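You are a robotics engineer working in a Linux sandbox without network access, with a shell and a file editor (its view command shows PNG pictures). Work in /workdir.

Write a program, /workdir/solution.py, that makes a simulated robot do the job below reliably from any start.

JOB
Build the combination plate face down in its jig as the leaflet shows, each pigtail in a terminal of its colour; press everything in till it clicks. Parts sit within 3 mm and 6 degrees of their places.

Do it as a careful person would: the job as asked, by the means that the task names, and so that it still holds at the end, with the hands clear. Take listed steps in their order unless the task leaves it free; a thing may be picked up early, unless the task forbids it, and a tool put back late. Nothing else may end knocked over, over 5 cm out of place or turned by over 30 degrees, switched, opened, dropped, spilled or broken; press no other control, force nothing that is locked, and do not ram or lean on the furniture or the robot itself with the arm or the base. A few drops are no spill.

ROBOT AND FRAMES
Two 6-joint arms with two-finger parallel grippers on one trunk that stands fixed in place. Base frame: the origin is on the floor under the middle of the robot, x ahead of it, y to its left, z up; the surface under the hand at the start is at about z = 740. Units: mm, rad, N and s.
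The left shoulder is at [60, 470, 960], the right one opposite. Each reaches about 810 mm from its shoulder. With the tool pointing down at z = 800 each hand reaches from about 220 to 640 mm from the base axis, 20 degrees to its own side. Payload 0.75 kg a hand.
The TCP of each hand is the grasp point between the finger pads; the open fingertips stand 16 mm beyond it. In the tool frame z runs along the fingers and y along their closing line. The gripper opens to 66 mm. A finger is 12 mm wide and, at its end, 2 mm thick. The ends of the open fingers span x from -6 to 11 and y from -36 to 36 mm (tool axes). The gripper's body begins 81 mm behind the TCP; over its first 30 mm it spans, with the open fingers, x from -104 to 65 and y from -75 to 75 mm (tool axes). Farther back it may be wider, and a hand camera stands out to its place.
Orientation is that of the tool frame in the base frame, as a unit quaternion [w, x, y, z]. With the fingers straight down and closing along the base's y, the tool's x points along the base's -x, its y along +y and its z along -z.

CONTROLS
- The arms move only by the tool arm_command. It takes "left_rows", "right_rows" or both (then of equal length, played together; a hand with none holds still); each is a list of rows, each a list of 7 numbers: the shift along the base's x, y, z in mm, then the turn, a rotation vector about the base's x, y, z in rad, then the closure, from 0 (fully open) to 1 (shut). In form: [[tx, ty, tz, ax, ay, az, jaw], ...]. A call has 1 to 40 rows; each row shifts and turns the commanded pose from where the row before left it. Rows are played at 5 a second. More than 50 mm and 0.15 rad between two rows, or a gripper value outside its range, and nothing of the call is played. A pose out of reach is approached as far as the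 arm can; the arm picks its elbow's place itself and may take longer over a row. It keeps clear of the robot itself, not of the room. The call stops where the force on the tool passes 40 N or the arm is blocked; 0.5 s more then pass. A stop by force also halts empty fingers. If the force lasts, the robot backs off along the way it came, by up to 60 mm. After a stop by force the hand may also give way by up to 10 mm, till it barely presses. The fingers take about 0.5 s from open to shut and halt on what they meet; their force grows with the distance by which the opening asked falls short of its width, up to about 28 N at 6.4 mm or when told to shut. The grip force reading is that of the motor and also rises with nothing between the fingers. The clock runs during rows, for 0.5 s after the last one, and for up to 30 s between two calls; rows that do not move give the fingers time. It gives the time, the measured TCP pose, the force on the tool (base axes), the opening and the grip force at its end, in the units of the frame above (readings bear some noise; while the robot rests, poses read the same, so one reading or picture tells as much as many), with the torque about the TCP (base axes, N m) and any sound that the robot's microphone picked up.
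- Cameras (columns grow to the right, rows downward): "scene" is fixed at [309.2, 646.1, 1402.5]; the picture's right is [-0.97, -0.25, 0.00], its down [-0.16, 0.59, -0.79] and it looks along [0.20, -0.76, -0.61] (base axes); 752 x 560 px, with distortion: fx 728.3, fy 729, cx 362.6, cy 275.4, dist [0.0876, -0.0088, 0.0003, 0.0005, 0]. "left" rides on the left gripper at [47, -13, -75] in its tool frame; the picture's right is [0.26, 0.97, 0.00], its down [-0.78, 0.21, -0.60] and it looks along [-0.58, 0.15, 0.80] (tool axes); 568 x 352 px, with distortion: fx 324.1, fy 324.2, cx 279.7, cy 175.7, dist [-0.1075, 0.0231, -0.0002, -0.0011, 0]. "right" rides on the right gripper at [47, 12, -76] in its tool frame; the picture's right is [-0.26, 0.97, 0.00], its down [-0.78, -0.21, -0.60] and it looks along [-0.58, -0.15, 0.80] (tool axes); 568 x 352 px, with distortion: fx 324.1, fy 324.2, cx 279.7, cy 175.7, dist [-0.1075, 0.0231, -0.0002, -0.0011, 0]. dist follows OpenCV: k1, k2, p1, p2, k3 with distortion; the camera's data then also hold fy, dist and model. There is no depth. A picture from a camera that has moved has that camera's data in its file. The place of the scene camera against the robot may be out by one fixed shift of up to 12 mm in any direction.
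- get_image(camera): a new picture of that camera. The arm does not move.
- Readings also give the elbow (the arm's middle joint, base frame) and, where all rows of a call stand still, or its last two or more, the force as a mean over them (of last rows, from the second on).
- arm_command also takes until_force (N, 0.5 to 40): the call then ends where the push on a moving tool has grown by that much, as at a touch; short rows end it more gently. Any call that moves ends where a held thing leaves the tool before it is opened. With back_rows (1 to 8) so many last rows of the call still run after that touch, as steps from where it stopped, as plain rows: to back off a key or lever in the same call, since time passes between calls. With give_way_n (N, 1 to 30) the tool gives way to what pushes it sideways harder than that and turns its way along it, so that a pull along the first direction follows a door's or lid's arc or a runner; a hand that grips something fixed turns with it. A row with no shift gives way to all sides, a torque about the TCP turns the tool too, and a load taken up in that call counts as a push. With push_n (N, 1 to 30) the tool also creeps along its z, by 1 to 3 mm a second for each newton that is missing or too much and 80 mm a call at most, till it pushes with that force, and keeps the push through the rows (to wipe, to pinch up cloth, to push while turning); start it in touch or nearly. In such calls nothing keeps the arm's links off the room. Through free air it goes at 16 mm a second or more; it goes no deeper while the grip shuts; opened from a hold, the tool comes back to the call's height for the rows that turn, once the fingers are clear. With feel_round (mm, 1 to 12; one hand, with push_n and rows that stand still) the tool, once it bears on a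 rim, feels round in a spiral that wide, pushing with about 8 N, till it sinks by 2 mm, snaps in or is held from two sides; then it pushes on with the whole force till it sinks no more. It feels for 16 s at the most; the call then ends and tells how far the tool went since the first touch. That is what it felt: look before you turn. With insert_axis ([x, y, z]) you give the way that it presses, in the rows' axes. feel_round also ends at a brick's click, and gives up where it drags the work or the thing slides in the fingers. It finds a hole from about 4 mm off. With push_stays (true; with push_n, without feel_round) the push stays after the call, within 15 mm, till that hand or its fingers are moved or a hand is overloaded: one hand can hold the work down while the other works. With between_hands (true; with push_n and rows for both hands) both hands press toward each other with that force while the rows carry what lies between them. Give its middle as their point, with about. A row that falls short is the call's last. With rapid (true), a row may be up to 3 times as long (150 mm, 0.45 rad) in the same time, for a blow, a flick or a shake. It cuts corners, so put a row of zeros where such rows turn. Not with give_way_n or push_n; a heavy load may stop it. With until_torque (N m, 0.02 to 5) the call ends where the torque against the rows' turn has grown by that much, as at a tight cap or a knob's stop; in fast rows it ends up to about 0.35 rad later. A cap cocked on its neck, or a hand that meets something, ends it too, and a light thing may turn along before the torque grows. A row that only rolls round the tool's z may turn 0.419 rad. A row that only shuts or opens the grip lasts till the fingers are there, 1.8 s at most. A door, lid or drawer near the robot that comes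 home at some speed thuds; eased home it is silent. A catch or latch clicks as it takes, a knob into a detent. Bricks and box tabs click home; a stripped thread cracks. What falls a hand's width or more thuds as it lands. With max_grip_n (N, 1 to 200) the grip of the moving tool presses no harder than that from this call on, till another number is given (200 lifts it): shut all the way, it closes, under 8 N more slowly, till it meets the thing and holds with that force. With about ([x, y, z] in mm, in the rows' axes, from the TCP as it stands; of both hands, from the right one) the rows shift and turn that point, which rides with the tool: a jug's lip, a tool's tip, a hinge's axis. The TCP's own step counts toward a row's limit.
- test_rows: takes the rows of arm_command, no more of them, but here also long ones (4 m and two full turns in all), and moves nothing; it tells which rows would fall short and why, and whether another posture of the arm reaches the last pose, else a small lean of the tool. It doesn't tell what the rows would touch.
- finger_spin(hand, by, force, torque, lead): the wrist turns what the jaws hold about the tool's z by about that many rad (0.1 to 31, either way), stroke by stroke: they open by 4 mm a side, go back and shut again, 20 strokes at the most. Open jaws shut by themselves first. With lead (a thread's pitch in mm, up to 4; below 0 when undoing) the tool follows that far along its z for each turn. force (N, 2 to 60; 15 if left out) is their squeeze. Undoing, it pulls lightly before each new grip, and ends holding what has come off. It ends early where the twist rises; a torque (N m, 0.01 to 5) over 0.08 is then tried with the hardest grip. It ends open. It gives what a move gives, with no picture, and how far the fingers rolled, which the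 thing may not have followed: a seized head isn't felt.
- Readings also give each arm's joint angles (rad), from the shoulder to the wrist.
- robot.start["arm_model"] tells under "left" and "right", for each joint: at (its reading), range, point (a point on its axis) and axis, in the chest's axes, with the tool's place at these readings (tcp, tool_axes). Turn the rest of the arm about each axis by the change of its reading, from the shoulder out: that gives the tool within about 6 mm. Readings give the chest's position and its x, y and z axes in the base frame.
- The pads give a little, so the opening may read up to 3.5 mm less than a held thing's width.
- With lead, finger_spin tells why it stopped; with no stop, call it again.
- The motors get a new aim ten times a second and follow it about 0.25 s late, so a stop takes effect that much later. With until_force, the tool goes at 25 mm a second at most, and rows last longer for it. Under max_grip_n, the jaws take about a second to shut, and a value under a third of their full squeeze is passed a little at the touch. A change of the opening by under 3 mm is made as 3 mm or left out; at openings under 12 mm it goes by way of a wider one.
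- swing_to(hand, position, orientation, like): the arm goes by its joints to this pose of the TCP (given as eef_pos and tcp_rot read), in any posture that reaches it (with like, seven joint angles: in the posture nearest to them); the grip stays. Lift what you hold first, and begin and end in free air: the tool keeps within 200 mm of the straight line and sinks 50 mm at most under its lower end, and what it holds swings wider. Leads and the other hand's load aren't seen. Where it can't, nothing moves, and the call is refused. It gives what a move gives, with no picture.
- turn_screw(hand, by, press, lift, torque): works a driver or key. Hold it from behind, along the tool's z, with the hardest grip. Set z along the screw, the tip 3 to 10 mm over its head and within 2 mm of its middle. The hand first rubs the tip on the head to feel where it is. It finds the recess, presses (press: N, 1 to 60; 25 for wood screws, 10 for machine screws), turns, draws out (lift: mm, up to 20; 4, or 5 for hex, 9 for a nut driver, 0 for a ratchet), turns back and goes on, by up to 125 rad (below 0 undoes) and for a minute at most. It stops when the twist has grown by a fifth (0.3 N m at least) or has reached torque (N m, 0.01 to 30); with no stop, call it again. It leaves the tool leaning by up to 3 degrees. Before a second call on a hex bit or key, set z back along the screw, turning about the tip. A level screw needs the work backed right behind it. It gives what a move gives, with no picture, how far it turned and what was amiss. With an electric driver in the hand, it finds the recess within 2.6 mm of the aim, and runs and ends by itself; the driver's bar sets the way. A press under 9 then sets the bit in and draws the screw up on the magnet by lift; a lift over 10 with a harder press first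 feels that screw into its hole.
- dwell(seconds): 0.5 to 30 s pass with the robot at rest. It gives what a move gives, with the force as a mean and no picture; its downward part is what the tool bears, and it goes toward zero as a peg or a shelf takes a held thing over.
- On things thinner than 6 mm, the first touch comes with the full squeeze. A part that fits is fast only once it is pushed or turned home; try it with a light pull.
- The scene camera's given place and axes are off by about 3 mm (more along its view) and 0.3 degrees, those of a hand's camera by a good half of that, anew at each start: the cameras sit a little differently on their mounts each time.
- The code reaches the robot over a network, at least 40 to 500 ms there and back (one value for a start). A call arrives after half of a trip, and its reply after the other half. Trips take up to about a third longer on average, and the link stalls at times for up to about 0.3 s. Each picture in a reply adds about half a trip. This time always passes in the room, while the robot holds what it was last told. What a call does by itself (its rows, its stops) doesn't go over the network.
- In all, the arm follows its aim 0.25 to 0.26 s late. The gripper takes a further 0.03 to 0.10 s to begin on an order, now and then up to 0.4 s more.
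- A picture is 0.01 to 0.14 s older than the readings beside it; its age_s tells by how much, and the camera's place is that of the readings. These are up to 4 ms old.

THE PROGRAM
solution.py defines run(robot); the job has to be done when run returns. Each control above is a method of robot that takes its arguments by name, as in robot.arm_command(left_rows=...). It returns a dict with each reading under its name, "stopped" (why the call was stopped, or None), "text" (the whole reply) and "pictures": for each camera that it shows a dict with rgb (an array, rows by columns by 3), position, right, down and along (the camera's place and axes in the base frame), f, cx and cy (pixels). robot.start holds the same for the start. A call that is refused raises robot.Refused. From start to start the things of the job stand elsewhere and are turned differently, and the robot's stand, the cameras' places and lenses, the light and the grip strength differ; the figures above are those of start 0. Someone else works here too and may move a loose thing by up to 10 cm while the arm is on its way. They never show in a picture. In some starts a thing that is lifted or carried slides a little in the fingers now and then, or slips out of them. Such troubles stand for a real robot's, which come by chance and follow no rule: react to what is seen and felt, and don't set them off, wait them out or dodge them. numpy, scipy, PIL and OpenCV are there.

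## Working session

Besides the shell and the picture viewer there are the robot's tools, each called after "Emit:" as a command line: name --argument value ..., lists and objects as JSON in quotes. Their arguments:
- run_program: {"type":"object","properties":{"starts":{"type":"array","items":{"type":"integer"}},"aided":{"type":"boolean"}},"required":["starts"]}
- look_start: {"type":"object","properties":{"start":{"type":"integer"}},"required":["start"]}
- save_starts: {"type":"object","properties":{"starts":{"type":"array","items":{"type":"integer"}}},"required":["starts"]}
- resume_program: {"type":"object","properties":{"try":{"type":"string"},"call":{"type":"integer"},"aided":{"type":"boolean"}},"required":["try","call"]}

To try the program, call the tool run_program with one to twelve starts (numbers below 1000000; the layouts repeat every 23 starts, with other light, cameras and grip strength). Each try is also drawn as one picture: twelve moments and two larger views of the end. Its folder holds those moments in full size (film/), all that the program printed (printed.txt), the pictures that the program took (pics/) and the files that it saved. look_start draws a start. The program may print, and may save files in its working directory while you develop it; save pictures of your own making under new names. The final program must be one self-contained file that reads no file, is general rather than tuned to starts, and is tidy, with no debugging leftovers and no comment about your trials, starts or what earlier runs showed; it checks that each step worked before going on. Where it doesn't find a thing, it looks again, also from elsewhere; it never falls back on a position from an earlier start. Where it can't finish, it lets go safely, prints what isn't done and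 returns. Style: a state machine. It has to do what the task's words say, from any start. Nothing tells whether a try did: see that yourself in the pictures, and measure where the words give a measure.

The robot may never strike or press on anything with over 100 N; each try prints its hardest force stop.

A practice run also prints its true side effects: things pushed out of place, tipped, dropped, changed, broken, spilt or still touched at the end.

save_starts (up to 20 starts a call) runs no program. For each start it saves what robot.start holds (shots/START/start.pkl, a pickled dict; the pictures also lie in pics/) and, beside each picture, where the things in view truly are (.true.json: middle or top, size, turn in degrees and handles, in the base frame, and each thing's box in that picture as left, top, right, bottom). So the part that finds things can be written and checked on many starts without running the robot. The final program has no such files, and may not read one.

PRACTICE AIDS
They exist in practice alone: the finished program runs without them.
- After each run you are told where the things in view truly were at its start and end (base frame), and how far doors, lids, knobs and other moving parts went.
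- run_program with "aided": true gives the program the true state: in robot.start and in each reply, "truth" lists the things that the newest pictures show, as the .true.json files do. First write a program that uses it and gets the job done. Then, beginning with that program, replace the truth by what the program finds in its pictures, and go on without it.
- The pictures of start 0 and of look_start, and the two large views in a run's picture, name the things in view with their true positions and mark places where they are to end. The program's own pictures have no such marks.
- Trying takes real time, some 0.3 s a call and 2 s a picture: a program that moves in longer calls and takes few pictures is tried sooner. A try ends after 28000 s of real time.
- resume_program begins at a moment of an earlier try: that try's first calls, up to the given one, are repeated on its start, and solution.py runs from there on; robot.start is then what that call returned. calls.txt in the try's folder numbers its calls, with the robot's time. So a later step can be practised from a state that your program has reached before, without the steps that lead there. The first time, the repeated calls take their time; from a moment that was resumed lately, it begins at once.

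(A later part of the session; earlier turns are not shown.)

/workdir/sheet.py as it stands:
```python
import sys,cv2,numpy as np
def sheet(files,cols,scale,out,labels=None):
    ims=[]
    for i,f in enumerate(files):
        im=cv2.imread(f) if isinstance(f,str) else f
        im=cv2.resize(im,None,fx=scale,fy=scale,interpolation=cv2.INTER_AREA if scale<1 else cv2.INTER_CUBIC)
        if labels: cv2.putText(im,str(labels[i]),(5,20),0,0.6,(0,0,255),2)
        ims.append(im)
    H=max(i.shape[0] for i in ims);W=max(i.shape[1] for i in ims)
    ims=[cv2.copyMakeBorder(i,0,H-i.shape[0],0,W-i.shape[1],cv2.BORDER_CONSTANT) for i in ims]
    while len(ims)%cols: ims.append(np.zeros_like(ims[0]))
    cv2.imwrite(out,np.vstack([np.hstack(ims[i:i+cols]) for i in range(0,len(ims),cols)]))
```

View /workdir/v/a.png

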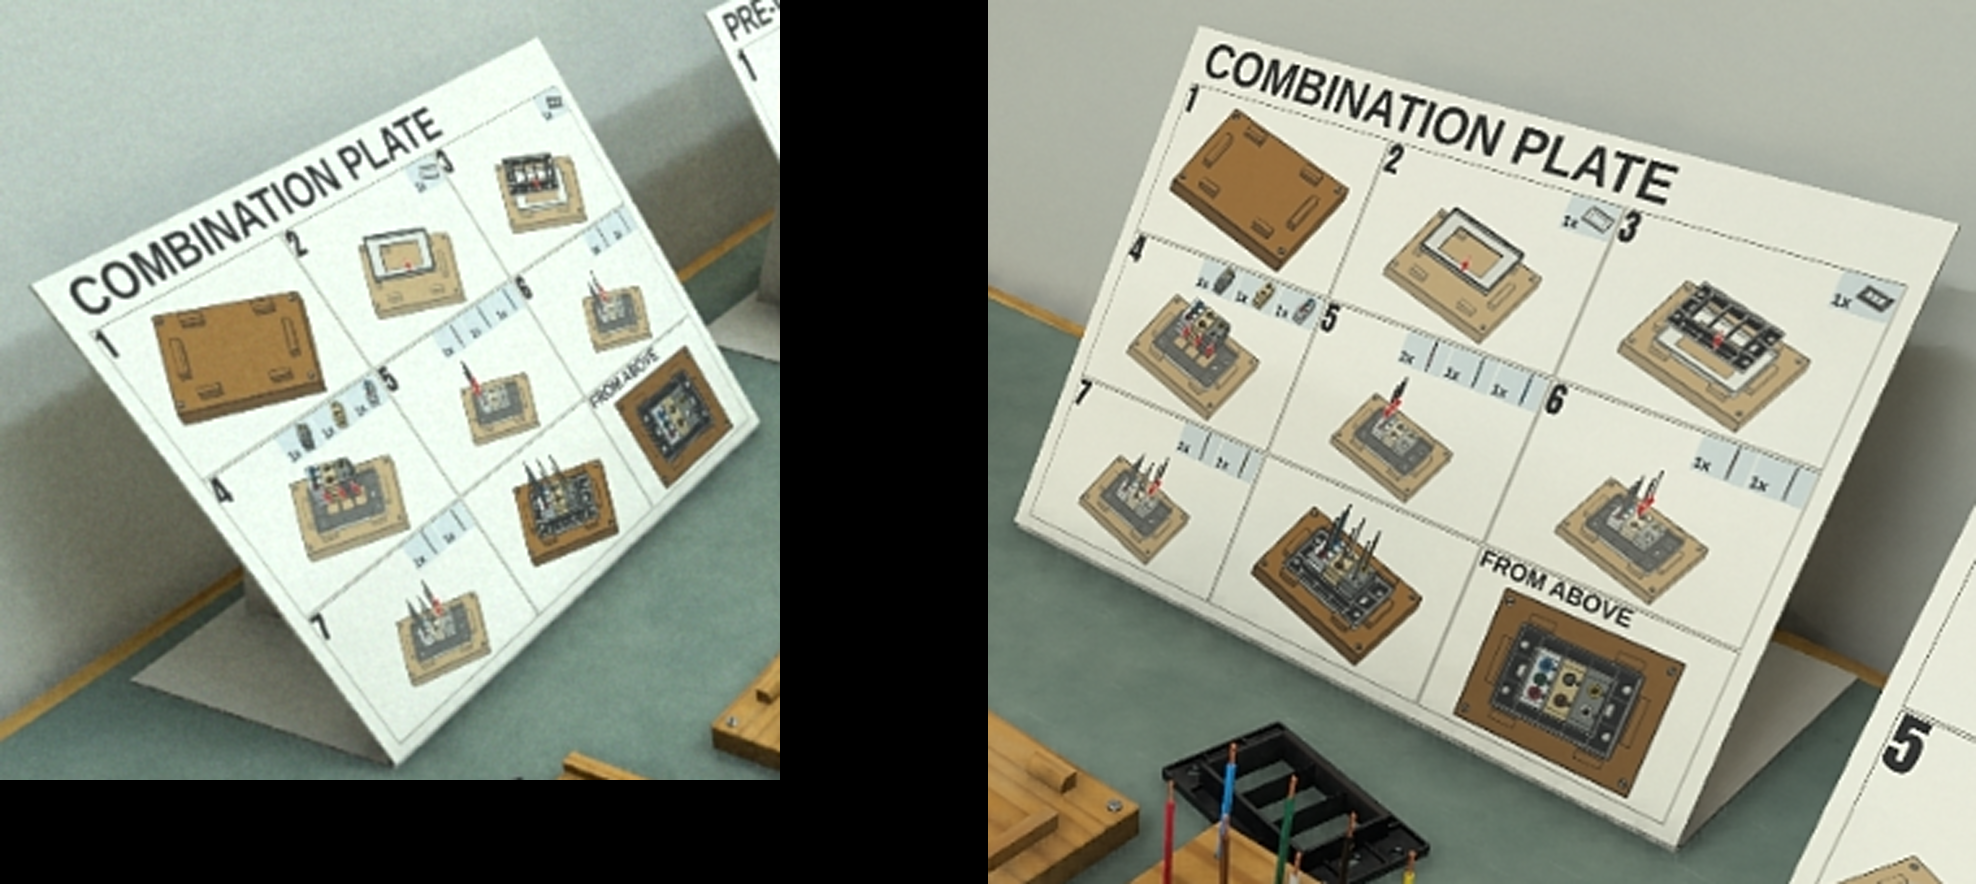

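```bash
cd /workdir; cat > base.py <<'E'
import math, pickle
import numpy as np, cv2
from scipy.spatial.transform import Rotation as Rot
np.set_printoptions(precision=2,suppress=True,linewidth=200)
def quatR(q): return Rot.from_quat([q[1],q[2],q[3],q[0]]).as_matrix()
def Rx(a): return Rot.from_rotvec([a,0,0]).as_matrix()
def Ry(a): return Rot.from_rotvec([0,a,0]).as_matrix()
def Rz(a): return Rot.from_rotvec([0,0,a]).as_matrix()
def rv(R): return Rot.from_matrix(R).as_rotvec()
DOWN=np.diag([-1.,1,-1])
D=math.radians
def ori(yaw=0,pitch=0,roll=0): return Rz(D(yaw))@Ry(-D(pitch))@Rx(D(roll))@DOWN
LOG=[]
class Arm:
    def __init__(s,robot,side):
        s.r=robot;s.side=side;s.take(robot.start);s.cp=s.p.copy();s.cR=s.R.copy();s.jaw=0.
    def take(s,o):
        s.o=o;s.p=np.array(o[s.side+'_eef_pos']);s.R=quatR(o[s.side+'_tcp_rot']);s.f=np.array(o[s.side+'_wrist_force'])
        s.w=o[s.side+'_gripper_width']
    def go(s,p=None,R=None,jaw=None,step=30,astep=0.12,hold=0,tag='',**kw):
        p=s.cp if p is None else np.array(p,float);R=s.cR if R is None else R
        if jaw is not None: s.jaw=jaw
        d=p-s.cp;a=rv(R@s.cR.T)
        n=max(1,int(math.ceil(max(np.linalg.norm(d)/step,np.linalg.norm(a)/astep))))
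        rows=[list(map(float,list(d/n)+list(a/n)+[s.jaw]))]*n+[[0,0,0,0,0,0,float(s.jaw)]]*hold
        for i in range(0,len(rows),40):
            o=s.r.arm_command(**{s.side+'_rows':rows[i:i+40]},**kw)
        s.take(o);s.cp=p.copy();s.cR=R.copy()
        print(tag,s.side,'t',o['time'],'cmd',p,'err',s.p-p,'rerr',np.degrees(rv(s.R@R.T)),'f',s.f,'w',s.w,o['stopped'],list(o['pictures']))
        return o
    def snap(s,tag='',cam=None):
        o=s.r.get_image(camera=cam or s.side)
        LOG.append((tag,s.side,{k:v for k,v in s.o.items() if k!='pictures'},o))
        return o
def dump(): pickle.dump(LOG,open('log.pkl','wb'))
E
cat > exp.py <<'E'
def run(robot):
    L=Arm(robot,'left');R=Arm(robot,'right')
    o=L.go([330,250,1000],ori(0));print(o['text'])
    n=np.array([-0.855,0,0.52]);u=np.array([0.52,0,0.855])
    R.go([500,-200,1000],ori(0,0),jaw=0)
    def view(A,y,s,dist=150):
        tgt=np.array([692,y,740])+u*s
        camp=tgt+n*dist
        yaw=9 if A.side=='right' else -9
        Rr=ori(yaw,22)
        ct=np.array([47,12 if A.side=='right' else -13,-75])
        A.go(camp-Rr@ct,Rr,hold=2)
        o=A.snap(f'leaf{y}_{s}')
        return o
    o=view(R,-140,230);print(o.keys(),o['text'])
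    view(R,-140,150);view(R,-140,70);view(R,0,70);view(R,0,150)
    R.go([500,-200,1000],ori(0,0));R.go([400,-300,1000],ori(0,0))
    L.go([500,140,1000],ori(0,0))
    view(L,140,230);view(L,140,150);view(L,140,70);view(L,0,230)
    L.go([500,140,1000],ori(0,0))
    dump()
E
cat base.py exp.py > solution.py
```

```text
(no output)
```

Emit:
run_program --starts '[0]' --aided true

```text
start 0: the program ran to its end; ended at 29 s after 24 calls; force stops 0; side effects: none; picture: runs/004_start0/film.png
truly, at the start (base frame, mm): white face plate middle [313.0, -52.0, 744.0], turned 64.0 degrees; black module frame middle [558.0, 168.0, 761.0], turned -129.0 degrees; white socket module middle [311.0, -208.0, 751.0], turned 84.0 degrees; cream switch module middle [624.0, -107.0, 751.0], turned 88.0 degrees; grey bell push module middle [628.0, -34.0, 751.0], turned 68.0 degrees; blue pigtail middle [548.0, -168.0, 788.0], turned -90.0 degrees; green pigtail middle [549.0, -200.0, 788.0], turned -90.0 degrees; red pigtail middle [511.0, -167.0, 788.0], turned -90.0 degrees; black pigtail middle [548.0, -232.0, 788.0], turned -90.0 degrees; brown pigtail middle [511.0, -198.0, 788.0], turned -90.0 degrees; yellow pigtail middle [547.0, -264.0, 788.0], turned -90.0 degrees; white pigtail middle [512.0, -232.0, 788.0], turned -90.0 degrees; third blue terminal lever middle [443.0, -364.0, 776.0], turned to 60.0 degrees (shut 0.0, open 60.0); third orange terminal lever middle [460.0, -356.0, 776.0], turned to 60.0 degrees (shut 0.0, open 60.0); second blue terminal lever middle [452.0, -382.0, 776.0], turned to 60.0 degrees (shut 0.0, open 60.0); second orange terminal lever middle [469.0, -374.0, 776.0], turned to 60.0 degrees (shut 0.0, open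 60.0)
truly, at the end (base frame, mm): white face plate middle [313.0, -52.0, 744.0], turned 64.0 degrees; black module frame middle [558.0, 168.0, 761.0], turned -129.0 degrees; white socket module middle [311.0, -208.0, 751.0], turned 84.0 degrees; cream switch module middle [624.0, -107.0, 751.0], turned 88.0 degrees; grey bell push module middle [628.0, -34.0, 751.0], turned 68.0 degrees; blue pigtail middle [548.0, -168.0, 788.0], turned -90.0 degrees; green pigtail middle [549.0, -200.0, 788.0], turned -90.0 degrees; red pigtail middle [511.0, -167.0, 788.0], turned -90.0 degrees; black pigtail middle [548.0, -232.0, 788.0], turned -90.0 degrees; brown pigtail middle [511.0, -198.0, 788.0], turned -90.0 degrees; yellow pigtail middle [547.0, -264.0, 788.0], turned -90.0 degrees; white pigtail middle [512.0, -232.0, 788.0], turned -90.0 degrees; third blue terminal lever middle [443.0, -364.0, 776.0], turned to 60.0 degrees (shut 0.0, open 60.0); second blue terminal lever middle [452.0, -382.0, 776.0], turned to 60.0 degrees (shut 0.0, open 60.0); third orange terminal lever middle [460.0, -356.0, 776.0], turned to 60.0 degrees (shut 0.0, open 60.0); first blue terminal lever middle [460.0, -399.0, 776.0], turned to 60.0 degrees (shut 0.0, open 60.0)
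truly, parts that move: third blue terminal lever turns from 0 (shut) to 60 (open) degrees: 60 at the start, 60 to 60 on the way, 60 at the end; third orange terminal lever turns from 0 (shut) to 60 (open) degrees: 60 at the start, 60 to 60 on the way, 60 at the end; second blue terminal lever turns from 0 (shut) to 60 (open) degrees: 60 at the start, 60 to 60 on the way, 60 at the end; second orange terminal lever turns from 0 (shut) to 60 (open) degrees: 60 at the start, 60 to 60 on the way, 60 at the end; first orange terminal lever turns from 0 (shut) to 60 (open) degrees: 60 at the start, 60 to 60 on the way, 60 at the end; first blue terminal lever turns from 0 (shut) to 60 (open) degrees: 60 at the start, 60 to 60 on the way, 60 at the end
eft_wrist_torque: [0.15, 0.15, 0.03]
left_gripper_width: 66.0
left_grasp_force: 0.1
left_joint angles: [0.686, -0.003, 0.0, 1.785, 0.002, 1.375, 0.686]
left_elbow: [104.9, 433.1, 1260.1]
right_eef_pos: [351.0, -227.1, 1050.8]
right_tcp_rot: [-0.004, 0.0, 1.0, -0.004]
right_wrist_force: [0.5, -1.3, 0.8]
right_wrist_torque: [0.01, 0.02, -0.03]
right_gripper_width: 66.0
right_grasp_force: 0.1
right_joint angles: [0.696, 0.073, 0.0, 1.511, 0.0, 1.569, 0.695]
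right_elbow: [123.0, -417.8, 1254.9]
left joints allow a turn about the tool's z of: [3.665, -2.269]
chest position: [-0.0, 0.0, 959.9]
chest axes: [[1.0, 0.0, 0.0], [0.0, 1.0, 0.0], [0.0, 0.0, 1.0]]
 right t 4.0 cmd [ 500. -200. 1000.] err [-2.7  0.2 -0.3] rerr [0.   0.11 0.11] f [-9.9 -5.  -3.9] w 66.0 None []
 right t 5.3 cmd [ 756.02 -140.64  962.72] err [-192.62  -43.86   23.48] rerr [-1.18 16.92 -6.68] f [-6.2 -2.2 -1.1] w 66.0 None []
dict_keys(['stopped', 'text', 'taken', 'truth', 'pictures']) taken
 right t 7.2 cmd [ 714.42 -140.64  894.32] err [-192.62  -46.76    6.38] rerr [-2.08 18.   -6.71] f [13.1  7.1  0.8] w 66.0 None []
 right t 9.1 cmd [ 672.82 -140.64  825.92] err [-193.72  -49.66    9.68] rerr [-2.04 17.77 -6.82] f [ 9.9  7.7 -2.3] w 66.0 None []
 right t 11.3 cmd [672.82  -0.64 825.92] err [-192.32  -47.26   24.38] rerr [-1.04 16.24 -6.55] f [-11.7 -13.   -1.3] w 66.0 None []
 right t 12.6 cmd [714.42  -0.64 894.32] err [-216.62  -46.76  -17.32] rerr [-1.54 16.55 -6.52] f [-5.3 -4.8  0.2] w 66.0 None []
 right t 15.7 cmd [ 500. -200. 1000.] err [-210.3  -42.7  -16.2] rerr [-1.84 16.   -6.9 ] f [5.6 5.8 0.4] w 66.0 None []
 right t 17.3 cmd [ 400. -300. 1000.] err [-211.1  -43.    -7.8] rerr [-1.26 15.75 -6.67] f [5.4 4.7 1.1] w 66.0 None []
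 left t 19.3 cmd [ 500.  140. 1000.] err [-0.2  1.4  2.7] rerr [-0.34  0.23  0.11] f [-11.3   8.4  -5.8] w 66.0 None []
 left t 20.2 cmd [756.17 141.63 962.72] err [-244.87   -1.43   36.98] rerr [ 1.3  21.18  8.36] f [-7.4  5.8 -2.1] w 66.0 None []
 left t 22.0 cmd [714.57 141.63 894.32] err [-244.57    1.27   21.48] rerr [ 2.29 22.25  8.52] f [11.8 -7.7  1.4] w 66.0 None []
 left t 23.8 cmd [672.97 141.63 825.92] err [-247.57    3.57   22.68] rerr [ 2.39 22.25  8.66] f [ 9.5 -6.6 -1.6] w 66.0 None []
 left t 25.6 cmd [756.17   1.63 962.72] err [-278.37   63.07  -20.42] rerr [ 1.04 20.74  8.32] f [-5.7  6.1 -0.7] w 66.0 None []
 left t 28.5 cmd [ 500.  140. 1000.] err [-273.8   60.1  -23.3] rerr [ 1.73 20.53  8.88] f [ 4.4 -5.7 -0.1] w 66.0 None []
```

```bash
cd /workdir; ls runs/004_start0 runs/004_start0/pics; head -c 1500 runs/004_start0/printed.txt; head -8 runs/004_start0/calls.txt | cut -c1-300; python3 -c "
import pickle
L=pickle.load(open('runs/004_start0/log.pkl','rb'))
print(L[0][2]['text']);print(L[0][2].keys()); print(L[0][3]['taken'], L[0][3]['truth'])
"
```

```text
runs/004_start0:
calls.txt
film
film.png
log.pkl
pics
printed.txt
solution.py

runs/004_start0/pics:
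000_left.json
000_left.png
000_right.json
000_right.png
000_scene.json
000_scene.png
005_right.json
005_right.png
007_right.json
007_right.png
009_right.json
009_right.png
012_right.json
012_right.png
014_right.json
014_right.png
020_left.json
020_left.png
022_left.json
022_left.png
025_left.json
025_left.png
027_left.json
027_left.png
 left t 2.0 cmd [ 330.  250. 1000.] err [-0.3 -0.9 -2.6] rerr [0.46 0.69 0.11] f [ 5.6 -5.1  1.8] w 66.0 None []
time: 2.0
left_eef_pos: [329.7, 249.1, 997.4]
left_tcp_rot: [-0.006, -0.001, 1.0, 0.004]
left_wrist_force: [5.6, -5.1, 1.8]
left_wrist_torque: [0.15, 0.15, 0.03]
left_gripper_width: 66.0
left_grasp_force: 0.1
left_joint angles: [0.686, -0.003, 0.0, 1.785, 0.002, 1.375, 0.686]
left_elbow: [104.9, 433.1, 1260.1]
right_eef_pos: [351.0, -227.1, 1050.8]
right_tcp_rot: [-0.004, 0.0, 1.0, -0.004]
right_wrist_force: [0.5, -1.3, 0.8]
right_wrist_torque: [0.01, 0.02, -0.03]
right_gripper_width: 66.0
right_grasp_force: 0.1
right_joint angles: [0.696, 0.073, 0.0, 1.511, 0.0, 1.569, 0.695]
right_elbow: [123.0, -417.8, 1254.9]
left joints allow a turn about the tool's z of: [3.665, -2.269]
chest position: [-0.0, 0.0, 959.9]
chest axes: [[1.0, 0.0, 0.0], [0.0, 1.0, 0.0], [0.0, 0.0, 1.0]]
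 right t 4.0 cmd [ 500. -200. 1000.] err [-2.7  0.2 -0.3] rerr [0.   0.11 0.11] f [-9.9 -5.  -3.9] w 66.0 None []
 right t 5.3 cmd [ 756.02 -140.64  962.72] err [-192.62  -43.86   23.48] rerr [-1.18 16.92 -6.68] f [-6.2 -2.2 -1.1] w 66.0 None []
dict_keys(['stopped', 'text', 'taken', 'truth', 'pictures']) taken
 right t 7.2 cmd [ 714.42 -140.64  894.32] err [-192.62  -46.76    6.38] rerr [-2.08 18.   -6.71] f [13.1  7.1  0.8] w 66.0 None []
 right t 9.1 cmd [ 672.82 -140.64  825.92] err [-193.72  -49.66    9.68] rerr [-2.04 17.77 -6.82] f [ 9.9  7.7 -2.3] w 66.0 None []
 right t 11.3 cmd [672.82 1 2.0 s arm_command
2 4.0 s arm_command
3 5.3 s arm_command
4 5.4 s get_image
5 7.2 s arm_command
6 7.4 s get_image
7 9.1 s arm_command
8 9.2 s get_image
time: 5.3
left_eef_pos: [329.6, 250.0, 997.3]
left_tcp_rot: [-0.007, -0.001, 1.0, 0.003]
left_wrist_force: [5.8, -5.8, 1.5]
left_wrist_torque: [0.16, 0.1, -0.01]
left_gripper_width: 66.0
left_grasp_force: 0.2
left_joint angles: [0.681, -0.005, 0.0, 1.789, 0.005, 1.374, 0.681]
left_elbow: [104.9, 434.1, 1260.0]
right_eef_pos: [563.4, -184.5, 986.2]
right_tcp_rot: [0.044, -0.019, 0.999, 0.005]
right_wrist_force: [-6.2, -2.2, -1.1]
right_wrist_torque: [0.12, -0.14, 0.01]
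right_gripper_width: 66.0
right_grasp_force: 0.0
right_joint angles: [0.527, 0.956, 0.0, 0.272, -0.035, 1.829, 0.476]
right_elbow: [300.9, -328.9, 1083.9]
right hand out of reach, approached as far as the arm can: row 3 (row 3: the arm is stretched; short by 19.0 mm and 0.035 rad)
right joints allow a turn about the tool's z of: [2.443, -3.491]
chest position: [-0.0, 0.0, 959.9]
chest axes: [[1.0, 0.0, 0.0], [0.0, 1.0, 0.0], [0.0, 0.0, 1.0]]
dict_keys(['stopped', 'text', 'time', 'left_eef_pos', 'left_tcp_rot', 'left_wrist_force', 'left_wrist_torque', 'left_gripper_width', 'left_grasp_force', 'left_joint angles', 'left_elbow', 'right_eef_pos', 'right_tcp_rot', 'right_wrist_force', 'right_wrist_torque', 'right_gripper_width', 'right_grasp_force', 'right_joint angles', 'right_elbow', 'right hand out of reach, approached as far as the arm can', "right joints allow a turn about the tool's z of", 'chest position', 'chest axes', 'truth'])
 [{'name': 'white face plate', 'centre': [313.0, -52.0, 744.0], 'size': [118.0, 79.0, 9.0], 'yaw': 64.0, 'tilt': 0, 'foot_top_z': [740.0, 749.0]}, {'name': 'black module frame', 'centre': [558.0, 168.0, 761.0], 'size': [112.0, 73.0, 16.0], 'yaw': -129.0, 'tilt': 0, 'foot_top_z': [753.0, 769.0]}, {'name': 'white socket module', 'centre': [311.0, -208.0, 751.0], 'size': [22.0, 51.0, 34.0], 'yaw': 84.0, 'tilt': 90, 'foot_top_z': [740.0, 762.0]}, {'name': 'cream switch module', 'centre': [624.0, -107.0, 751.0], 'size': [22.0, 51.0, 34.0], 'yaw': 88.0, 'tilt': 90, 'foot_top_z': [740.0, 762.0]}, {'name': 'grey bell push module', 'centre': [628.0, -34.0, 751.0], 'size': [22.0, 51.0, 34.0], 'yaw': 68.0, 'tilt': 90, 'foot_top_z': [740.0, 762.0]}, {'name': 'blue pigtail', 'centre': [548.0, -168.0, 788.0], 'size': [4.0, 4.0, 76.0], 'yaw': -90.0, 'tilt':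 2, 'foot_top_z': [750.0, 826.0]}, {'name': 'green pigtail', 'centre': [549.0, -200.0, 788.0], 'size': [4.0, 4.0, 76.0], 'yaw': -90.0, 'tilt': 2, 'foot_top_z': [750.0, 826.0]}, {'name': 'red pigtail', 'centre': [511.0, -167.0, 788.0], 'size': [4.0, 4.0, 76.0], 'yaw': -90.0, 'tilt': 2, 'foot_top_z': [750.0, 826.0]}, {'name': 'black pigtail', 'centre': [548.0, -232.0, 788.0], 'size': [4.0, 4.0, 76.0], 'yaw': -90.0, 'tilt': 2, 'foot_top_z': [750.0, 826.0]}, {'name': 'brown pigtail', 'centre': [511.0, -198.0, 788.0], 'size': [4.0, 4.0, 76.0], 'yaw': -90.0, 'tilt': 2, 'foot_top_z': [750.0, 826.0]}, {'name': 'yellow pigtail', 'centre': [547.0, -264.0, 788.0], 'size': [4.0, 4.0, 76.0], 'yaw': -90.0, 'tilt': 2, 'foot_top_z': [750.0, 826.0]}, {'name': 'white pigtail', 'centre': [512.0, -232.0, 788.0], 'size': [4.0, 4.0, 76.0], 'yaw': -90.0, 'tilt': 2, 'foot_top_z': [750.0, 826.0]}, {'name': 'third orange terminal lever', 'centre': [460.0, -356.0, 776.0], 'moves': 'turns', 'axis': [0.42, -0.91, 0.0], 'pivot': [456.0, -358.0, 769.0], 'now': 60.0, 'shut_open': [0.0, 60.0]}, {'name': 'second orange terminal lever', 'centre': [469.0, -374.0, 776.0], 'moves': 'turns', 'axis': [0.42, -0.91, 0.0], 'pivot': [465.0, -376.0, 769.0], 'now': 60.0, 'shut_open': [0.0, 60.0]}, {'name': 'third blue terminal lever', 'centre': [443.0, -364.0, 776.0], 'moves': 'turns', 'axis': [-0.42, 0.91, 0.0], 'pivot': [447.0, -362.0, 769.0], 'now': 60.0, 'shut_open': [0.0, 60.0]}, {'name': 'first orange terminal lever', 'centre': [477.0, -392.0, 776.0], 'moves': 'turns', 'axis': [0.42, -0.91, 0.0], 'pivot': [473.0, -393.0, 769.0], 'now': 60.0, 'shut_open': [0.0, 60.0]}]
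```

```bash
cd /workdir; cat >> base.py <<'E'
SH={'left':np.array([60.,470,960]),'right':np.array([60.,-470,960])}
SG={'left':-1.,'right':1.}
LA=math.hypot(60,300);LB=300.;LT=199.7;A0=math.atan2(60,300)
LIM=np.array([[-3.054,3.054],[-1.815,1.221],[0.035,3.106],[-3.054,3.054],[-1.832,2.199],[-3.054,3.054]])
T0=np.array([[0,0,1.],[0,1,0],[-1,0,0]])
def fk(side,q):
    g=SG[side]
    R=Rz(g*q[0])@Ry(q[1]);p=SH[side]+R@[60,0,300]
    R=R@Ry(q[2]-math.pi/2);p=p+R@[LB,0,0]
    R=R@Rx(g*q[3])@Ry(q[4])@Rx(g*q[5])@T0
    return p+R[:,2]*LT,R
def ik(side,p,R):
    g=SG[side];w=p-R[:,2]*LT-SH[side]
    d=np.linalg.norm(w)
    if d>LA+LB: return None
    a=math.atan2(w[1],w[0]);r=math.hypot(w[0],w[1])
    q2=math.atan2(r,w[2])-math.acos((LA*LA+d*d-LB*LB)/(2*LA*d))-A0
    q3=math.pi-math.acos((LA*LA+LB*LB-d*d)/(2*LA*LB))+A0
    M=(Rz(a)@Ry(q2+q3-math.pi/2)).T@R@T0.T
    q5=math.acos(np.clip(M[0,0],-1,1));q4=math.atan2(M[1,0],-M[2,0]);q6=math.atan2(M[0,1],M[0,2])
    return np.array([g*a,q2,q3,g*q4,q5,g*q6])
def reach(side,p,R): return np.linalg.norm(p-R[:,2]*LT-SH[side])
CAMP={'left':np.array([47.,-13,-75]),'right':np.array([47.,12,-76])}
CAMA={'left':np.array([-0.58,0.15,0.80]),'right':np.array([-0.58,-0.15,0.80])}
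E
python3 -c "
from base import *
import pickle
L=pickle.load(open('runs/004_start0/log.pkl','rb'))
for t,side,o,im in L:
    for sd in ['left','right']:
        q=np.array(o[sd+'_joint angles'])[[0,1,3,4,5,6]]
        p,R=fk(sd,q);p0=np.array(o[sd+'_eef_pos']);R0=quatR(o[sd+'_tcp_rot'])
        print(sd,p-p0,np.degrees(rv(R@R0.T)),ik(sd,p0,R0)-q if ik(sd,p0,R0) is not None else None)
    c=im['pictures'][side];R0=quatR(o[side+'_tcp_rot']);p0=np.array(o[side+'_eef_pos'])
    np.set_printoptions(precision=4)
    print('  cam',R0.T@(c['position']-p0),R0.T@c['right'],R0.T@c['down'],R0.T@c['along'])
    np.set_printoptions(precision=2)
" | head -24
```

```text
left [ 0.49 -0.12 -0.15] [ 0.03  0.11 -0.06] [ 0. -0.  0. -0. -0.  0.]
right [ 0.49 -0.11 -0.21] [ 0.07 -0.13  0.15] [ 0.    0.01 -0.03 -0.    0.02  0.  ]
  cam [ 47.5777  14.073  -75.2684] [-0.2543  0.9671 -0.0024] [-0.775  -0.2053 -0.5977] [-0.5786 -0.1502  0.8017]
left [ 0.44 -0.08  0.44] [-0.04  0.02 -0.06] [ 0. -0.  0. -0. -0.  0.]
right [0.09 0.85 0.13] [ 0.13 -0.02  0.06] [-0. -0.  0. -0.  0.  0.]
  cam [ 47.8624  14.1328 -75.2995] [-0.2553  0.9668 -0.001 ] [-0.7765 -0.2057 -0.5956] [-0.576  -0.1514  0.8033]
left [ 0.44 -0.08  0.44] [-0.04  0.02 -0.06] [ 0. -0.  0. -0. -0.  0.]
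right [ 0.35  0.63 -0.11] [0.04 0.01 0.06] [-0. -0.  0. -0. -0.  0.]
  cam [ 47.685   14.3299 -75.4004] [-0.2549  0.967   0.0003] [-0.7767 -0.2045 -0.5957] [-0.5759 -0.1521  0.8032]
left [ 0.44 -0.18  0.44] [-0.04  0.02 -0.06] [ 0. -0.  0. -0. -0.  0.]
right [ 0.17  0.12 -0.93] [-0.07  0.1  -0.02] [ 0.   -0.    0.01 -0.   -0.    0.  ]
  cam [ 47.5996  14.5353 -75.1982] [-0.2557  0.9668  0.0004] [-0.7768 -0.2052 -0.5955] [-0.5756 -0.1527  0.8033]
left [ 0.44 -0.18  0.44] [-0.04  0.02 -0.06] [ 0. -0.  0. -0. -0.  0.]
right [-0.16  0.42  0.03] [ 0.01 -0.06  0.09] [-0. -0.  0.  0.  0.  0.]
  cam [ 47.6738  14.0535 -75.5838] [-0.255   0.9669 -0.0009] [-0.7755 -0.2051 -0.597 ] [-0.5775 -0.1515  0.8023]
left [-0.18 -0.51 -0.04] [-0.1   0.03 -0.06] [-0. -0.  0. -0. -0.  0.]
right [0.61 0.17 0.32] [0.05 0.01 0.15] [ 0. -0.  0. -0. -0.  0.]
  cam [ 45.933  -12.1856 -76.9577] [0.2573 0.9664 0.0049] [-0.7736  0.209  -0.5983] [-0.5792  0.1502  0.8013]
left [ 0.24 -0.09 -0.13] [ 0.04  0.1  -0.07] [ 0. -0.  0. -0. -0.  0.]
right [0.61 0.17 0.22] [0.05 0.01 0.15] [ 0. -0.  0. -0. -0.  0.]
  cam [ 46.4522 -12.2685 -75.1214] [ 0.2564  0.9665 -0.0028] [-0.7774  0.2044 -0.5948] [-0.5743  0.1547  0.8039]
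left [ 0.12 -1.09  0.32] [-0.02 -0.11 -0.18] [-0. -0.  0.  0. -0.  0.]
right [0.61 0.17 0.22] [0.05 0.01 0.15] [ 0. -0.  0. -0. -0.  0.]
  cam [ 46.3748 -12.7229 -75.3525] [ 0.2549  0.967  -0.0007] [-0.7755  0.204  -0.5974] [-0.5774  0.1529  0.802 ]
```

View /workdir/runs/004_start0/pics/009_right.png

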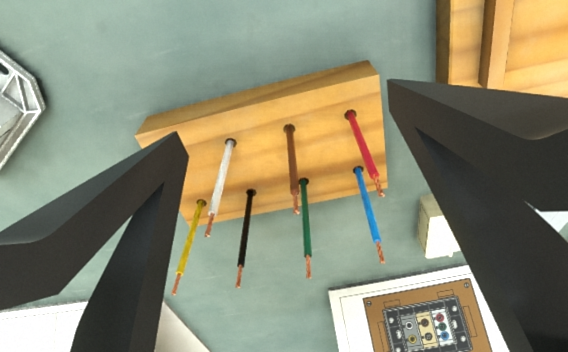

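```bash
cd /workdir; cat >> base.py <<'E'
CAMR={'left':np.array([[0.2556,0.9668,0],[-0.7760,0.2051,-0.5965],[-0.5767,0.1525,0.8026]]).T,
      'right':np.array([[-0.2556,0.9668,0],[-0.7760,-0.2051,-0.5965],[-0.5767,-0.1525,0.8026]]).T}
for k in CAMR:
    u_,_,v_=np.linalg.svd(CAMR[k]);CAMR[k]=u_@v_
def unit(v): v=np.array(v,float);return v/np.linalg.norm(v)
def lookat(side,T,v,dist,zmin=790,roll=None):
    v=unit(v);best=None
    for a in np.radians(np.arange(-180,180,5)):
        h=np.array([math.cos(a),math.sin(a),0]);dn=unit(h-v*(h@v))
        C=np.array([np.cross(dn,v),dn,v]).T
        R=C@CAMR[side].T;p=np.array(T)-v*dist-R@CAMP[side]
        q=ik(side,p,R)
        if q is None or reach(side,p,R)>597 or (q<LIM[:,0]+.1).any() or (q>LIM[:,1]-.1).any(): continue
        tips=p[2]+16*R[2,2]-36*abs(R[2,1])
        if tips<zmin: continue
        c=abs(q[5]-(0 if roll is None else roll))+abs(q[3])*.5
        if best is None or c<best[0]: best=(c,p,R,q)
    return best
E
cat > exp.py <<'E'
def plan():
    P=[]
    n=np.array([-0.855,0,0.52]);u=np.array([0.52,0,0.855])
    for side,y,s in [('right',-140,70),('right',0,70),('right',0,150),('right',-140,150),('left',140,70),('left',140,150)]:
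        T=np.array([692,y,740])+u*s
        for d in (130,150,170,200,230):
            b=lookat(side,T,-n+[0,-SG[side]*-0.3,-0.1],d,zmin=830 if side=='right' else 790)
            if b: P.append((side,f'leaf{y}_{s}',b));print(side,y,s,d,b[1],b[3]);break
    for side,tag,T,v,d,zm in [('right','jig',(489,-32,755),(0.2,0.2,-1),220,780),('right','jig2',(489,-32,755),(0.5,0.5,-1),170,780),
        ('right','sock_top',(311,-208,755),(0,0,-1),125,775),('right','sock_t',(311,-208,751),(0.1,-1,-0.9),130,765),('right','sock_f',(311,-208,751),(0,1,-0.9),130,765),('right','sock_e',(311,-208,751),(1,0,-0.8),130,765),
        ('right','plate',(313,-52,744),(0,0,-1),150,770),('right','plate2',(313,-52,744),(0.5,0.5,-1),150,770),
        ('left','frame',(558,168,760),(0,0,-1),160,785),('left','frame2',(558,168,760),(0.7,-0.7,-1),150,785),('left','frame3',(558,168,760),(1,-0.5,-0.6),150,785),
        ('left','jig3',(489,-32,755),(0.3,-0.3,-1),200,780),('left','bell',(628,-34,751),(0.4,-1,-0.9),170,775)]:
        b=lookat(side,T,v,d,zm)
        print(tag,None if b is None else (b[1],b[3]))
        if b: P.append((side,tag,b))
    return P
def run(robot):
    A={'left':Arm(robot,'left'),'right':Arm(robot,'right')}
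    home={'left':[330,300,1000],'right':[330,-300,1000]}
    P=plan()
    for side in ('right','left'):
        other='left' if side=='right' else 'right'
        A[other].go(home[other],ori(0))
        a=A[side]
        for s,tag,b in P:
            if s!=side: continue
            mid=(a.cp+b[1])/2;mid[:2]=mid[:2]*0.9+SH[side][:2]*0.1;mid[2]=max(900,mid[2])
            a.go(mid,Rot.from_rotvec(rv(b[2]@a.cR.T)/2).as_matrix()@a.cR)
            o=a.go(b[1],b[2],hold=2,tag=tag)
            if 'out of reach' in o['text']: print(o['text']);a.cp=a.p.copy();a.cR=a.R.copy()
            a.snap(tag)
        a.go(a.cp+[-40,0,100])
    dump()
E
cat base.py exp.py > solution.py; python3 -c "
from solution import *
plan()"
```

```text
right -140 70 150 [ 685.64 -158.96  838.08] [ 0.63  1.12  1.15 -2.29  0.86 -0.42]
right 0 70 200 [642.74 -24.33 864.86] [ 0.56  1.04  1.07  2.29  0.45 -0.37]
right 0 150 200 [684.99 -24.77 933.94] [0.55 1.05 0.83 2.07 0.32 0.03]
right -140 150 130 [ 739.87 -145.96  894.77] [0.33 1.11 0.87 2.1  0.53 0.02]
left 140 70 130 [696.16 145.83 824.68] [ 0.32  1.12  1.06  2.06  0.65 -0.25]
left 140 150 130 [738.33 146.08 893.74] [0.32 1.12 0.84 1.94 0.55 0.09]
jig (array([458.19, -54.31, 879.55]), array([0.62, 1.02, 0.61, 0.56, 1.63, 0.64]))
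jig2 (array([450.72, -65.28, 817.28]), array([ 0.7 ,  0.89,  0.99,  0.32,  1.26, -0.02]))
sock_top None
sock_t None
sock_f (array([ 315.  , -234.43,  781.53]), array([ 0.27,  0.87,  2.52,  2.21,  1.55, -0.02]))
sock_e (array([ 283.04, -211.58,  780.19]), array([ 1.47,  0.91,  2.08, -1.36,  1.5 , -0.  ]))
plate (array([307.02, -54.33, 804.07]), array([0.92, 1.11, 0.71, 0.3 , 1.89, 0.23]))
plate2 (array([284.49, -79.93, 789.35]), array([ 1.05,  0.6 ,  1.64,  0.01,  0.93, -0.  ]))
frame (array([554.72, 163.43, 830.72]), array([0.35, 1.1 , 0.64, 0.63, 1.54, 1.07]))
frame2 (array([528.57, 193.91, 806.7 ]), array([ 0.3 ,  0.83,  1.91,  2.34,  1.1 , -0.22]))
frame3 (array([513.18, 192.33, 793.43]), array([ 0.73,  1.02,  1.91, -2.63,  1.49, -0.  ]))
jig3 (array([453.29,  -3.55, 856.02]), array([0.69, 1.05, 0.65, 0.63, 1.38, 0.67]))
bell (array([610.37,  24.33, 804.24]), array([ 0.74,  1.03,  1.18, -2.35,  0.3 ,  0.02]))
```

```bash
cd /workdir; python3 - <<'E'
s=open('base.py').read()
s=s.replace("""    return np.array([g*a,q2,q3,g*q4,q5,g*q6])""","""    if abs(q4)>math.pi/2+FLIP: q4,q5,q6=wrap(q4+math.pi),-q5,wrap(q6+math.pi)
    return np.array([g*a,q2,q3,g*q4,q5,g*q6])
FLIP=0.
def wrap(a): return (a+math.pi)%(2*math.pi)-math.pi""")
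s=s.replace("""    def snap(""","""    def swing(s,p,R,tag=''):
        q=ik(s.side,p,R);x=Rot.from_matrix(R).as_quat()
        o=s.r.swing_to(hand=s.side,position=list(map(float,p)),orientation=[float(x[i]) for i in (3,0,1,2)],like=[float(v) for v in (q[0],q[1],0,q[2],q[3],q[4],q[5])])
        s.take(o);s.cp=np.array(p,float);s.cR=R.copy()
        print('swing',tag,s.side,'t',o['time'],'cmd',p,'err',s.p-p,'rerr',np.degrees(rv(s.R@R.T)),'f',s.f,o['stopped'],o[s.side+'_joint angles'],q)
    def snap(""")
open('base.py','w').write(s)
s=open('exp.py').read()
a=s.index("            mid=(a.cp");b=s.index("            o=a.go(b[1]")
s=s[:a]+"""            up=np.array([0,0,60.]);up[:2]=unit(SH[side][:2]-b[1][:2])*25
            a.swing(b[1]+up,b[2])
"""+s[b:]
s=s.replace("            a.snap(tag)\n","            a.snap(tag)\n            a.go(b[1]+up)\n").replace("        a.go(a.cp+[-40,0,100])\n","        a.swing(np.array(home[side],float),ori(0))\n")
s=s.replace("(0,0,-1),125,775","(0,0,-1),135,770").replace("(0.1,-1,-0.9),130,765","(0.5,-1,-1.5),140,765")
open('exp.py','w').write(s)
E
cat base.py exp.py > solution.py; python3 -c "
from solution import *
plan()"
```

```text
right -140 70 150 [ 685.39 -156.43  838.96] [ 0.55  1.09  1.26  0.38 -0.86  2.73]
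right 0 70 200 [645.02 -26.63 866.89] [ 0.66  1.08  1.12  0.1  -0.63  2.43]
right 0 150 200 [684.05 -24.18 932.93] [0.52 1.08 0.71 1.46 0.4  0.45]
right -140 150 130 [ 741.96 -149.09  896.14] [ 0.44  1.11  0.99 -0.   -0.56  2.74]
left 140 70 130 [697.07 146.29 825.7 ] [ 0.35  1.12  1.13 -0.72 -0.69  2.78]
left 140 150 130 [740.68 148.68 895.72] [ 0.44  1.1   1.    0.   -0.56  2.74]
jig (array([458.19, -54.31, 879.55]), array([0.62, 1.02, 0.61, 0.56, 1.63, 0.64]))
jig2 (array([450.72, -65.28, 817.28]), array([ 0.7 ,  0.89,  0.99,  0.32,  1.26, -0.02]))
sock_top (array([ 304.84, -209.8 ,  800.07]), array([0.7 , 0.69, 1.58, 0.21, 1.48, 0.01]))
sock_t (array([ 293.7 , -185.97,  792.99]), array([ 1.06,  1.03,  1.19, -0.36,  1.97,  0.02]))
sock_f (array([ 309.77, -233.57,  782.48]), array([ 0.14,  0.88,  2.21,  1.56,  1.46, -0.41]))
sock_e (array([ 283.04, -211.58,  780.19]), array([ 1.47,  0.91,  2.08, -1.36,  1.5 , -0.  ]))
plate (array([307.02, -54.33, 804.07]), array([0.92, 1.11, 0.71, 0.3 , 1.89, 0.23]))
plate2 (array([284.49, -79.93, 789.35]), array([ 1.05,  0.6 ,  1.64,  0.01,  0.93, -0.  ]))
frame (array([554.72, 163.43, 830.72]), array([0.35, 1.1 , 0.64, 0.63, 1.54, 1.07]))
frame2 (array([529.13, 194.21, 806.88]), array([ 0.32,  0.83,  1.94, -0.68, -1.11,  2.95]))
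frame3 (array([512.42, 190.53, 793.67]), array([ 0.63,  1.04,  1.94,  0.2 , -1.56,  2.9 ]))
jig3 (array([453.29,  -3.55, 856.02]), array([0.69, 1.05, 0.65, 0.63, 1.38, 0.67]))
bell (array([609.65,  22.63, 805.8 ]), array([ 0.68,  1.07,  1.24, -0.03, -0.51, -2.72]))
```

```bash
cd /workdir; python3 - <<'E'
s=open('base.py').read()
s=s.replace("""        if tips<zmin: continue
""","""        if tips<zmin: continue
        B=np.array([[x,y,z] for x in (-110,65) for y in (-75,75) for z in (-81,-150)])@R.T+p
        if B[:,2].min()<zmin+10 or ((B-[692,0,740])@[-0.855,0,0.52]).min()<25: continue
""")
open('base.py','w').write(s)
E
cat base.py exp.py > solution.py; python3 -c "
from solution import *
plan()"
```

```text
right -140 70 200 [ 638.92 -170.06  856.81] [ 0.47  1.01  0.64  0.04  1.15 -0.05]
right 0 70 230 [615.75 -33.69 876.23] [0.56 1.06 0.62 0.51 0.87 0.46]
right 0 150 200 [684.05 -24.18 932.93] [0.52 1.08 0.71 1.46 0.4  0.45]
right -140 150 170 [ 705.22 -155.96  912.97] [0.28 1.09 0.58 0.92 0.9  0.38]
left 140 70 170 [662.01 160.04 841.54] [0.37 1.09 0.61 0.43 1.03 0.11]
left 140 150 170 [704.58 157.18 912.66] [0.28 1.08 0.59 0.93 0.9  0.37]
jig (array([458.19, -54.31, 879.55]), array([0.62, 1.02, 0.61, 0.56, 1.63, 0.64]))
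jig2 (array([450.72, -65.28, 817.28]), array([ 0.7 ,  0.89,  0.99,  0.32,  1.26, -0.02]))
sock_top (array([ 304.84, -209.8 ,  800.07]), array([0.7 , 0.69, 1.58, 0.21, 1.48, 0.01]))
sock_t (array([ 294.1 , -177.39,  787.41]), array([0.87, 0.49, 1.86, 0.06, 0.95, 1.45]))
sock_f None
sock_e None
plate (array([307.02, -54.33, 804.07]), array([0.92, 1.11, 0.71, 0.3 , 1.89, 0.23]))
plate2 (array([284.49, -79.93, 789.35]), array([ 1.05,  0.6 ,  1.64,  0.01,  0.93, -0.  ]))
frame (array([554.72, 163.43, 830.72]), array([0.35, 1.1 , 0.64, 0.63, 1.54, 1.07]))
frame2 None
frame3 None
jig3 (array([453.29,  -3.55, 856.02]), array([0.69, 1.05, 0.65, 0.63, 1.38, 0.67]))
bell None
```

Emit:
run_program --starts '[0]' --aided true

```text
start 0: the program ran to its end; ended at 72 s after 60 calls; force stops 0; side effects: none; picture: runs/005_start0/film.png
truly, at the start (base frame, mm): white face plate middle [313.0, -52.0, 744.0], turned 64.0 degrees; black module frame middle [558.0, 168.0, 761.0], turned -129.0 degrees; white socket module middle [311.0, -208.0, 751.0], turned 84.0 degrees; cream switch module middle [624.0, -107.0, 751.0], turned 88.0 degrees; grey bell push module middle [628.0, -34.0, 751.0], turned 68.0 degrees; blue pigtail middle [548.0, -168.0, 788.0], turned -90.0 degrees; green pigtail middle [549.0, -200.0, 788.0], turned -90.0 degrees; red pigtail middle [511.0, -167.0, 788.0], turned -90.0 degrees; black pigtail middle [548.0, -232.0, 788.0], turned -90.0 degrees; brown pigtail middle [511.0, -198.0, 788.0], turned -90.0 degrees; yellow pigtail middle [547.0, -264.0, 788.0], turned -90.0 degrees; white pigtail middle [512.0, -232.0, 788.0], turned -90.0 degrees; third blue terminal lever middle [443.0, -364.0, 776.0], turned to 60.0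 degrees (shut 0.0, open 60.0); third orange terminal lever middle [460.0, -356.0, 776.0], turned to 60.0 degrees (shut 0.0, open 60.0); second blue terminal lever middle [452.0, -382.0, 776.0], turned to 60.0 degrees (shut 0.0, open 60.0); second orange terminal lever middle [469.0, -374.0, 776.0], turned to 60.0 degrees (shut 0.0, open 60.0)
truly, at the end (base frame, mm): white face plate middle [313.0, -52.0, 744.0], turned 64.0 degrees; black module frame middle [558.0, 168.0, 761.0], turned -129.0 degrees; white socket module middle [311.0, -208.0, 751.0], turned 84.0 degrees; cream switch module middle [624.0, -107.0, 751.0], turned 88.0 degrees; grey bell push module middle [628.0, -34.0, 751.0], turned 68.0 degrees; blue pigtail middle [548.0, -168.0, 788.0], turned -90.0 degrees; green pigtail middle [549.0, -200.0, 788.0], turned -90.0 degrees; red pigtail middle [511.0, -167.0, 788.0], turned -90.0 degrees; black pigtail middle [548.0, -232.0, 788.0], turned -90.0 degrees; brown pigtail middle [511.0, -198.0, 788.0], turned -90.0 degrees; yellow pigtail middle [547.0, -264.0, 788.0], turned -90.0 degrees; white pigtail middle [512.0, -232.0, 788.0], turned -90.0 degrees; third blue terminal lever middle [443.0, -364.0, 776.0], turned to 60.0 degrees (shut 0.0, open 60.0); third orange terminal lever middle [460.0, -356.0, 776.0], turned to 60.0 degrees (shut 0.0, open 60.0); second blue terminal lever middle [452.0, -382.0, 776.0], turned to 60.0 degrees (shut 0.0, open 60.0); second orange terminal lever middle [469.0, -374.0, 776.0], turned to 60.0 degrees (shut 0.0, open 60.0)
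truly, parts that move: third blue terminal lever turns from 0 (shut) to 60 (open) degrees: 60 at the start, 60 to 60 on the way, 60 at the end; third orange terminal lever turns from 0 (shut) to 60 (open) degrees: 60 at the start, 60 to 60 on the way, 60 at the end; second blue terminal lever turns from 0 (shut) to 60 (open) degrees: 60 at the start, 60 to 60 on the way, 60 at the end; second orange terminal lever turns from 0 (shut) to 60 (open) degrees: 60 at the start, 60 to 60 on the way, 60 at the end; first orange terminal lever turns from 0 (shut) to 60 (open) degrees: 60 at the start, 60 to 60 on the way, 60 at the end
.6  2.2] w 66.0 None []
 right t 49.4 cmd [ 272.02 -101.59  849.35] err [ -2.02  -2.41 -18.95] rerr [-1.52  1.05  0.1 ] f [ 4.4  8.2 -3.4] w 66.0 None []
swing  right t 50.8 cmd [ 330. -300. 1000.] err [ 1.8  3.1 -9.9] rerr [-0.57  1.15  0.57] f [6.5 4.2 0.6] None [0.565, -0.079, 0.0, 1.897, 0.002, 1.346, 0.553] [ 0.56 -0.11  1.9   0.    1.35  0.56]
 right t 51.7 cmd [ 330. -300. 1000.] err [ 1.5  2.3 -9.8] rerr [-0.57  1.15  0.46] f [ 7.2  5.  -0.5] w 66.0 None []
swing  left t 53.7 cmd [639.78 171.49 901.54] err [ -4.88   0.91 -10.64] rerr [ 0.91  1.63 -0.07] f [-12.2   4.9  -0.1] None [0.367, 0.885, 0.0, 0.829, 0.426, 1.045, 0.113] [0.36 0.87 0.82 0.43 1.03 0.11]
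leaf140_70 left t 55.3 cmd [662.01 160.04 841.54] err [ -2.91   3.16 -11.04] rerr [0.51 1.22 0.09] f [-16.4   6.    0.7] w 66.0 None []
 left t 56.7 cmd [639.78 171.49 901.54] err [ -4.58   0.81 -35.94] rerr [1.31 2.93 0.01] f [15.8 -5.7 -1.6] w 66.0 None []
swing  left t 58.1 cmd [682.09 168.1  972.66] err [ -4.19  -0.3  -42.66] rerr [ 1.84  3.57 -0.69] f [-0.4  0.  -3.2] None [0.272, 0.925, 0.0, 0.808, 0.911, 0.915, 0.37] [0.27 0.87 0.8  0.93 0.91 0.37]
leaf140_150 left t 59.8 cmd [704.58 157.18 912.66] err [ -2.98   3.92 -13.36] rerr [ 0.63  1.19 -0.07] f [-15.6   4.4   0.7] w 66.0 None []
 left t 61.2 cmd [682.09 168.1  972.66] err [  0.71  -0.6  -37.96] rerr [ 1.04  2.76 -0.08] f [16.5 -5.  -1.6] w 66.0 None []
swing  left t 62.7 cmd [533.47 176.59 890.72] err [ -0.97   1.71 -23.42] rerr [0.52 1.63 0.19] f [11.7 -3.9 -1.4] None [0.34, 0.932, 0.0, 0.857, 0.628, 1.527, 1.056] [0.34 0.89 0.86 0.63 1.54 1.06]
frame left t 64.3 cmd [554.72 163.43 830.72] err [-2.32  2.57 -8.42] rerr [0.49 0.83 0.22] f [-16.5   5.6  -0.2] w 66.0 None []
 left t 65.8 cmd [533.47 176.59 890.72] err [ -3.57   1.11 -29.12] rerr [1.04 2.62 0.2 ] f [15.9 -5.9 -2.2] w 66.0 None []
swing  left t 67.0 cmd [437.32  15.68 916.02] err [ -3.62   5.02 -33.92] rerr [2.48 2.89 0.29] f [ 6.5 -4.7 -2.2] None [0.679, 0.902, 0.0, 0.848, 0.625, 1.398, 0.67] [0.68 0.85 0.83 0.63 1.4  0.67]
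jig3 left t 68.6 cmd [453.29  -3.55 856.02] err [-2.39  2.75 -7.62] rerr [0.75 0.59 0.13] f [-13.8  11.7   0.4] w 66.0 None []
 left t 70.0 cmd [437.32  15.68 916.02] err [ -2.32  -0.18 -31.12] rerr [ 1.84  2.03 -0.09] f [ 11.7 -11.4  -1.7] w 66.0 None []
swing  left t 72.1 cmd [ 330.  300. 1000.] err [ 0.9 -2.7 -9.6] rerr [0.8  1.95 0.11] f [ 6.  -4.5  1.4] None [0.564, -0.073, 0.0, 1.892, 0.007, 1.36, 0.562] [ 0.56 -0.11  1.9  -0.    1.35  0.56]
```

```bash
cd /workdir; python3 -c "
import pickle,cv2
from sheet import *
L=pickle.load(open('runs/005_start0/log.pkl','rb'))
ims=[cv2.rotate(im['pictures'][s]['rgb'][:,:,::-1].copy(),cv2.ROTATE_180) for t,s,o,im in L];tags=[l[0] for l in L]
print(tags)
k=[i for i,t in enumerate(tags) if t.startswith('leaf')]
sheet([ims[i] for i in k],2,1.7,'v/a.png',[tags[i] for i in k])
k=[i for i,t in enumerate(tags) if not t.startswith('leaf')]
sheet([ims[i] for i in k],2,1.6,'v/b.png',[tags[i] for i in k])
"
```

```text
['leaf-140_70', 'leaf0_70', 'leaf0_150', 'leaf-140_150', 'jig', 'jig2', 'sock_top', 'sock_t', 'plate', 'plate2', 'leaf140_70', 'leaf140_150', 'frame', 'jig3']
```

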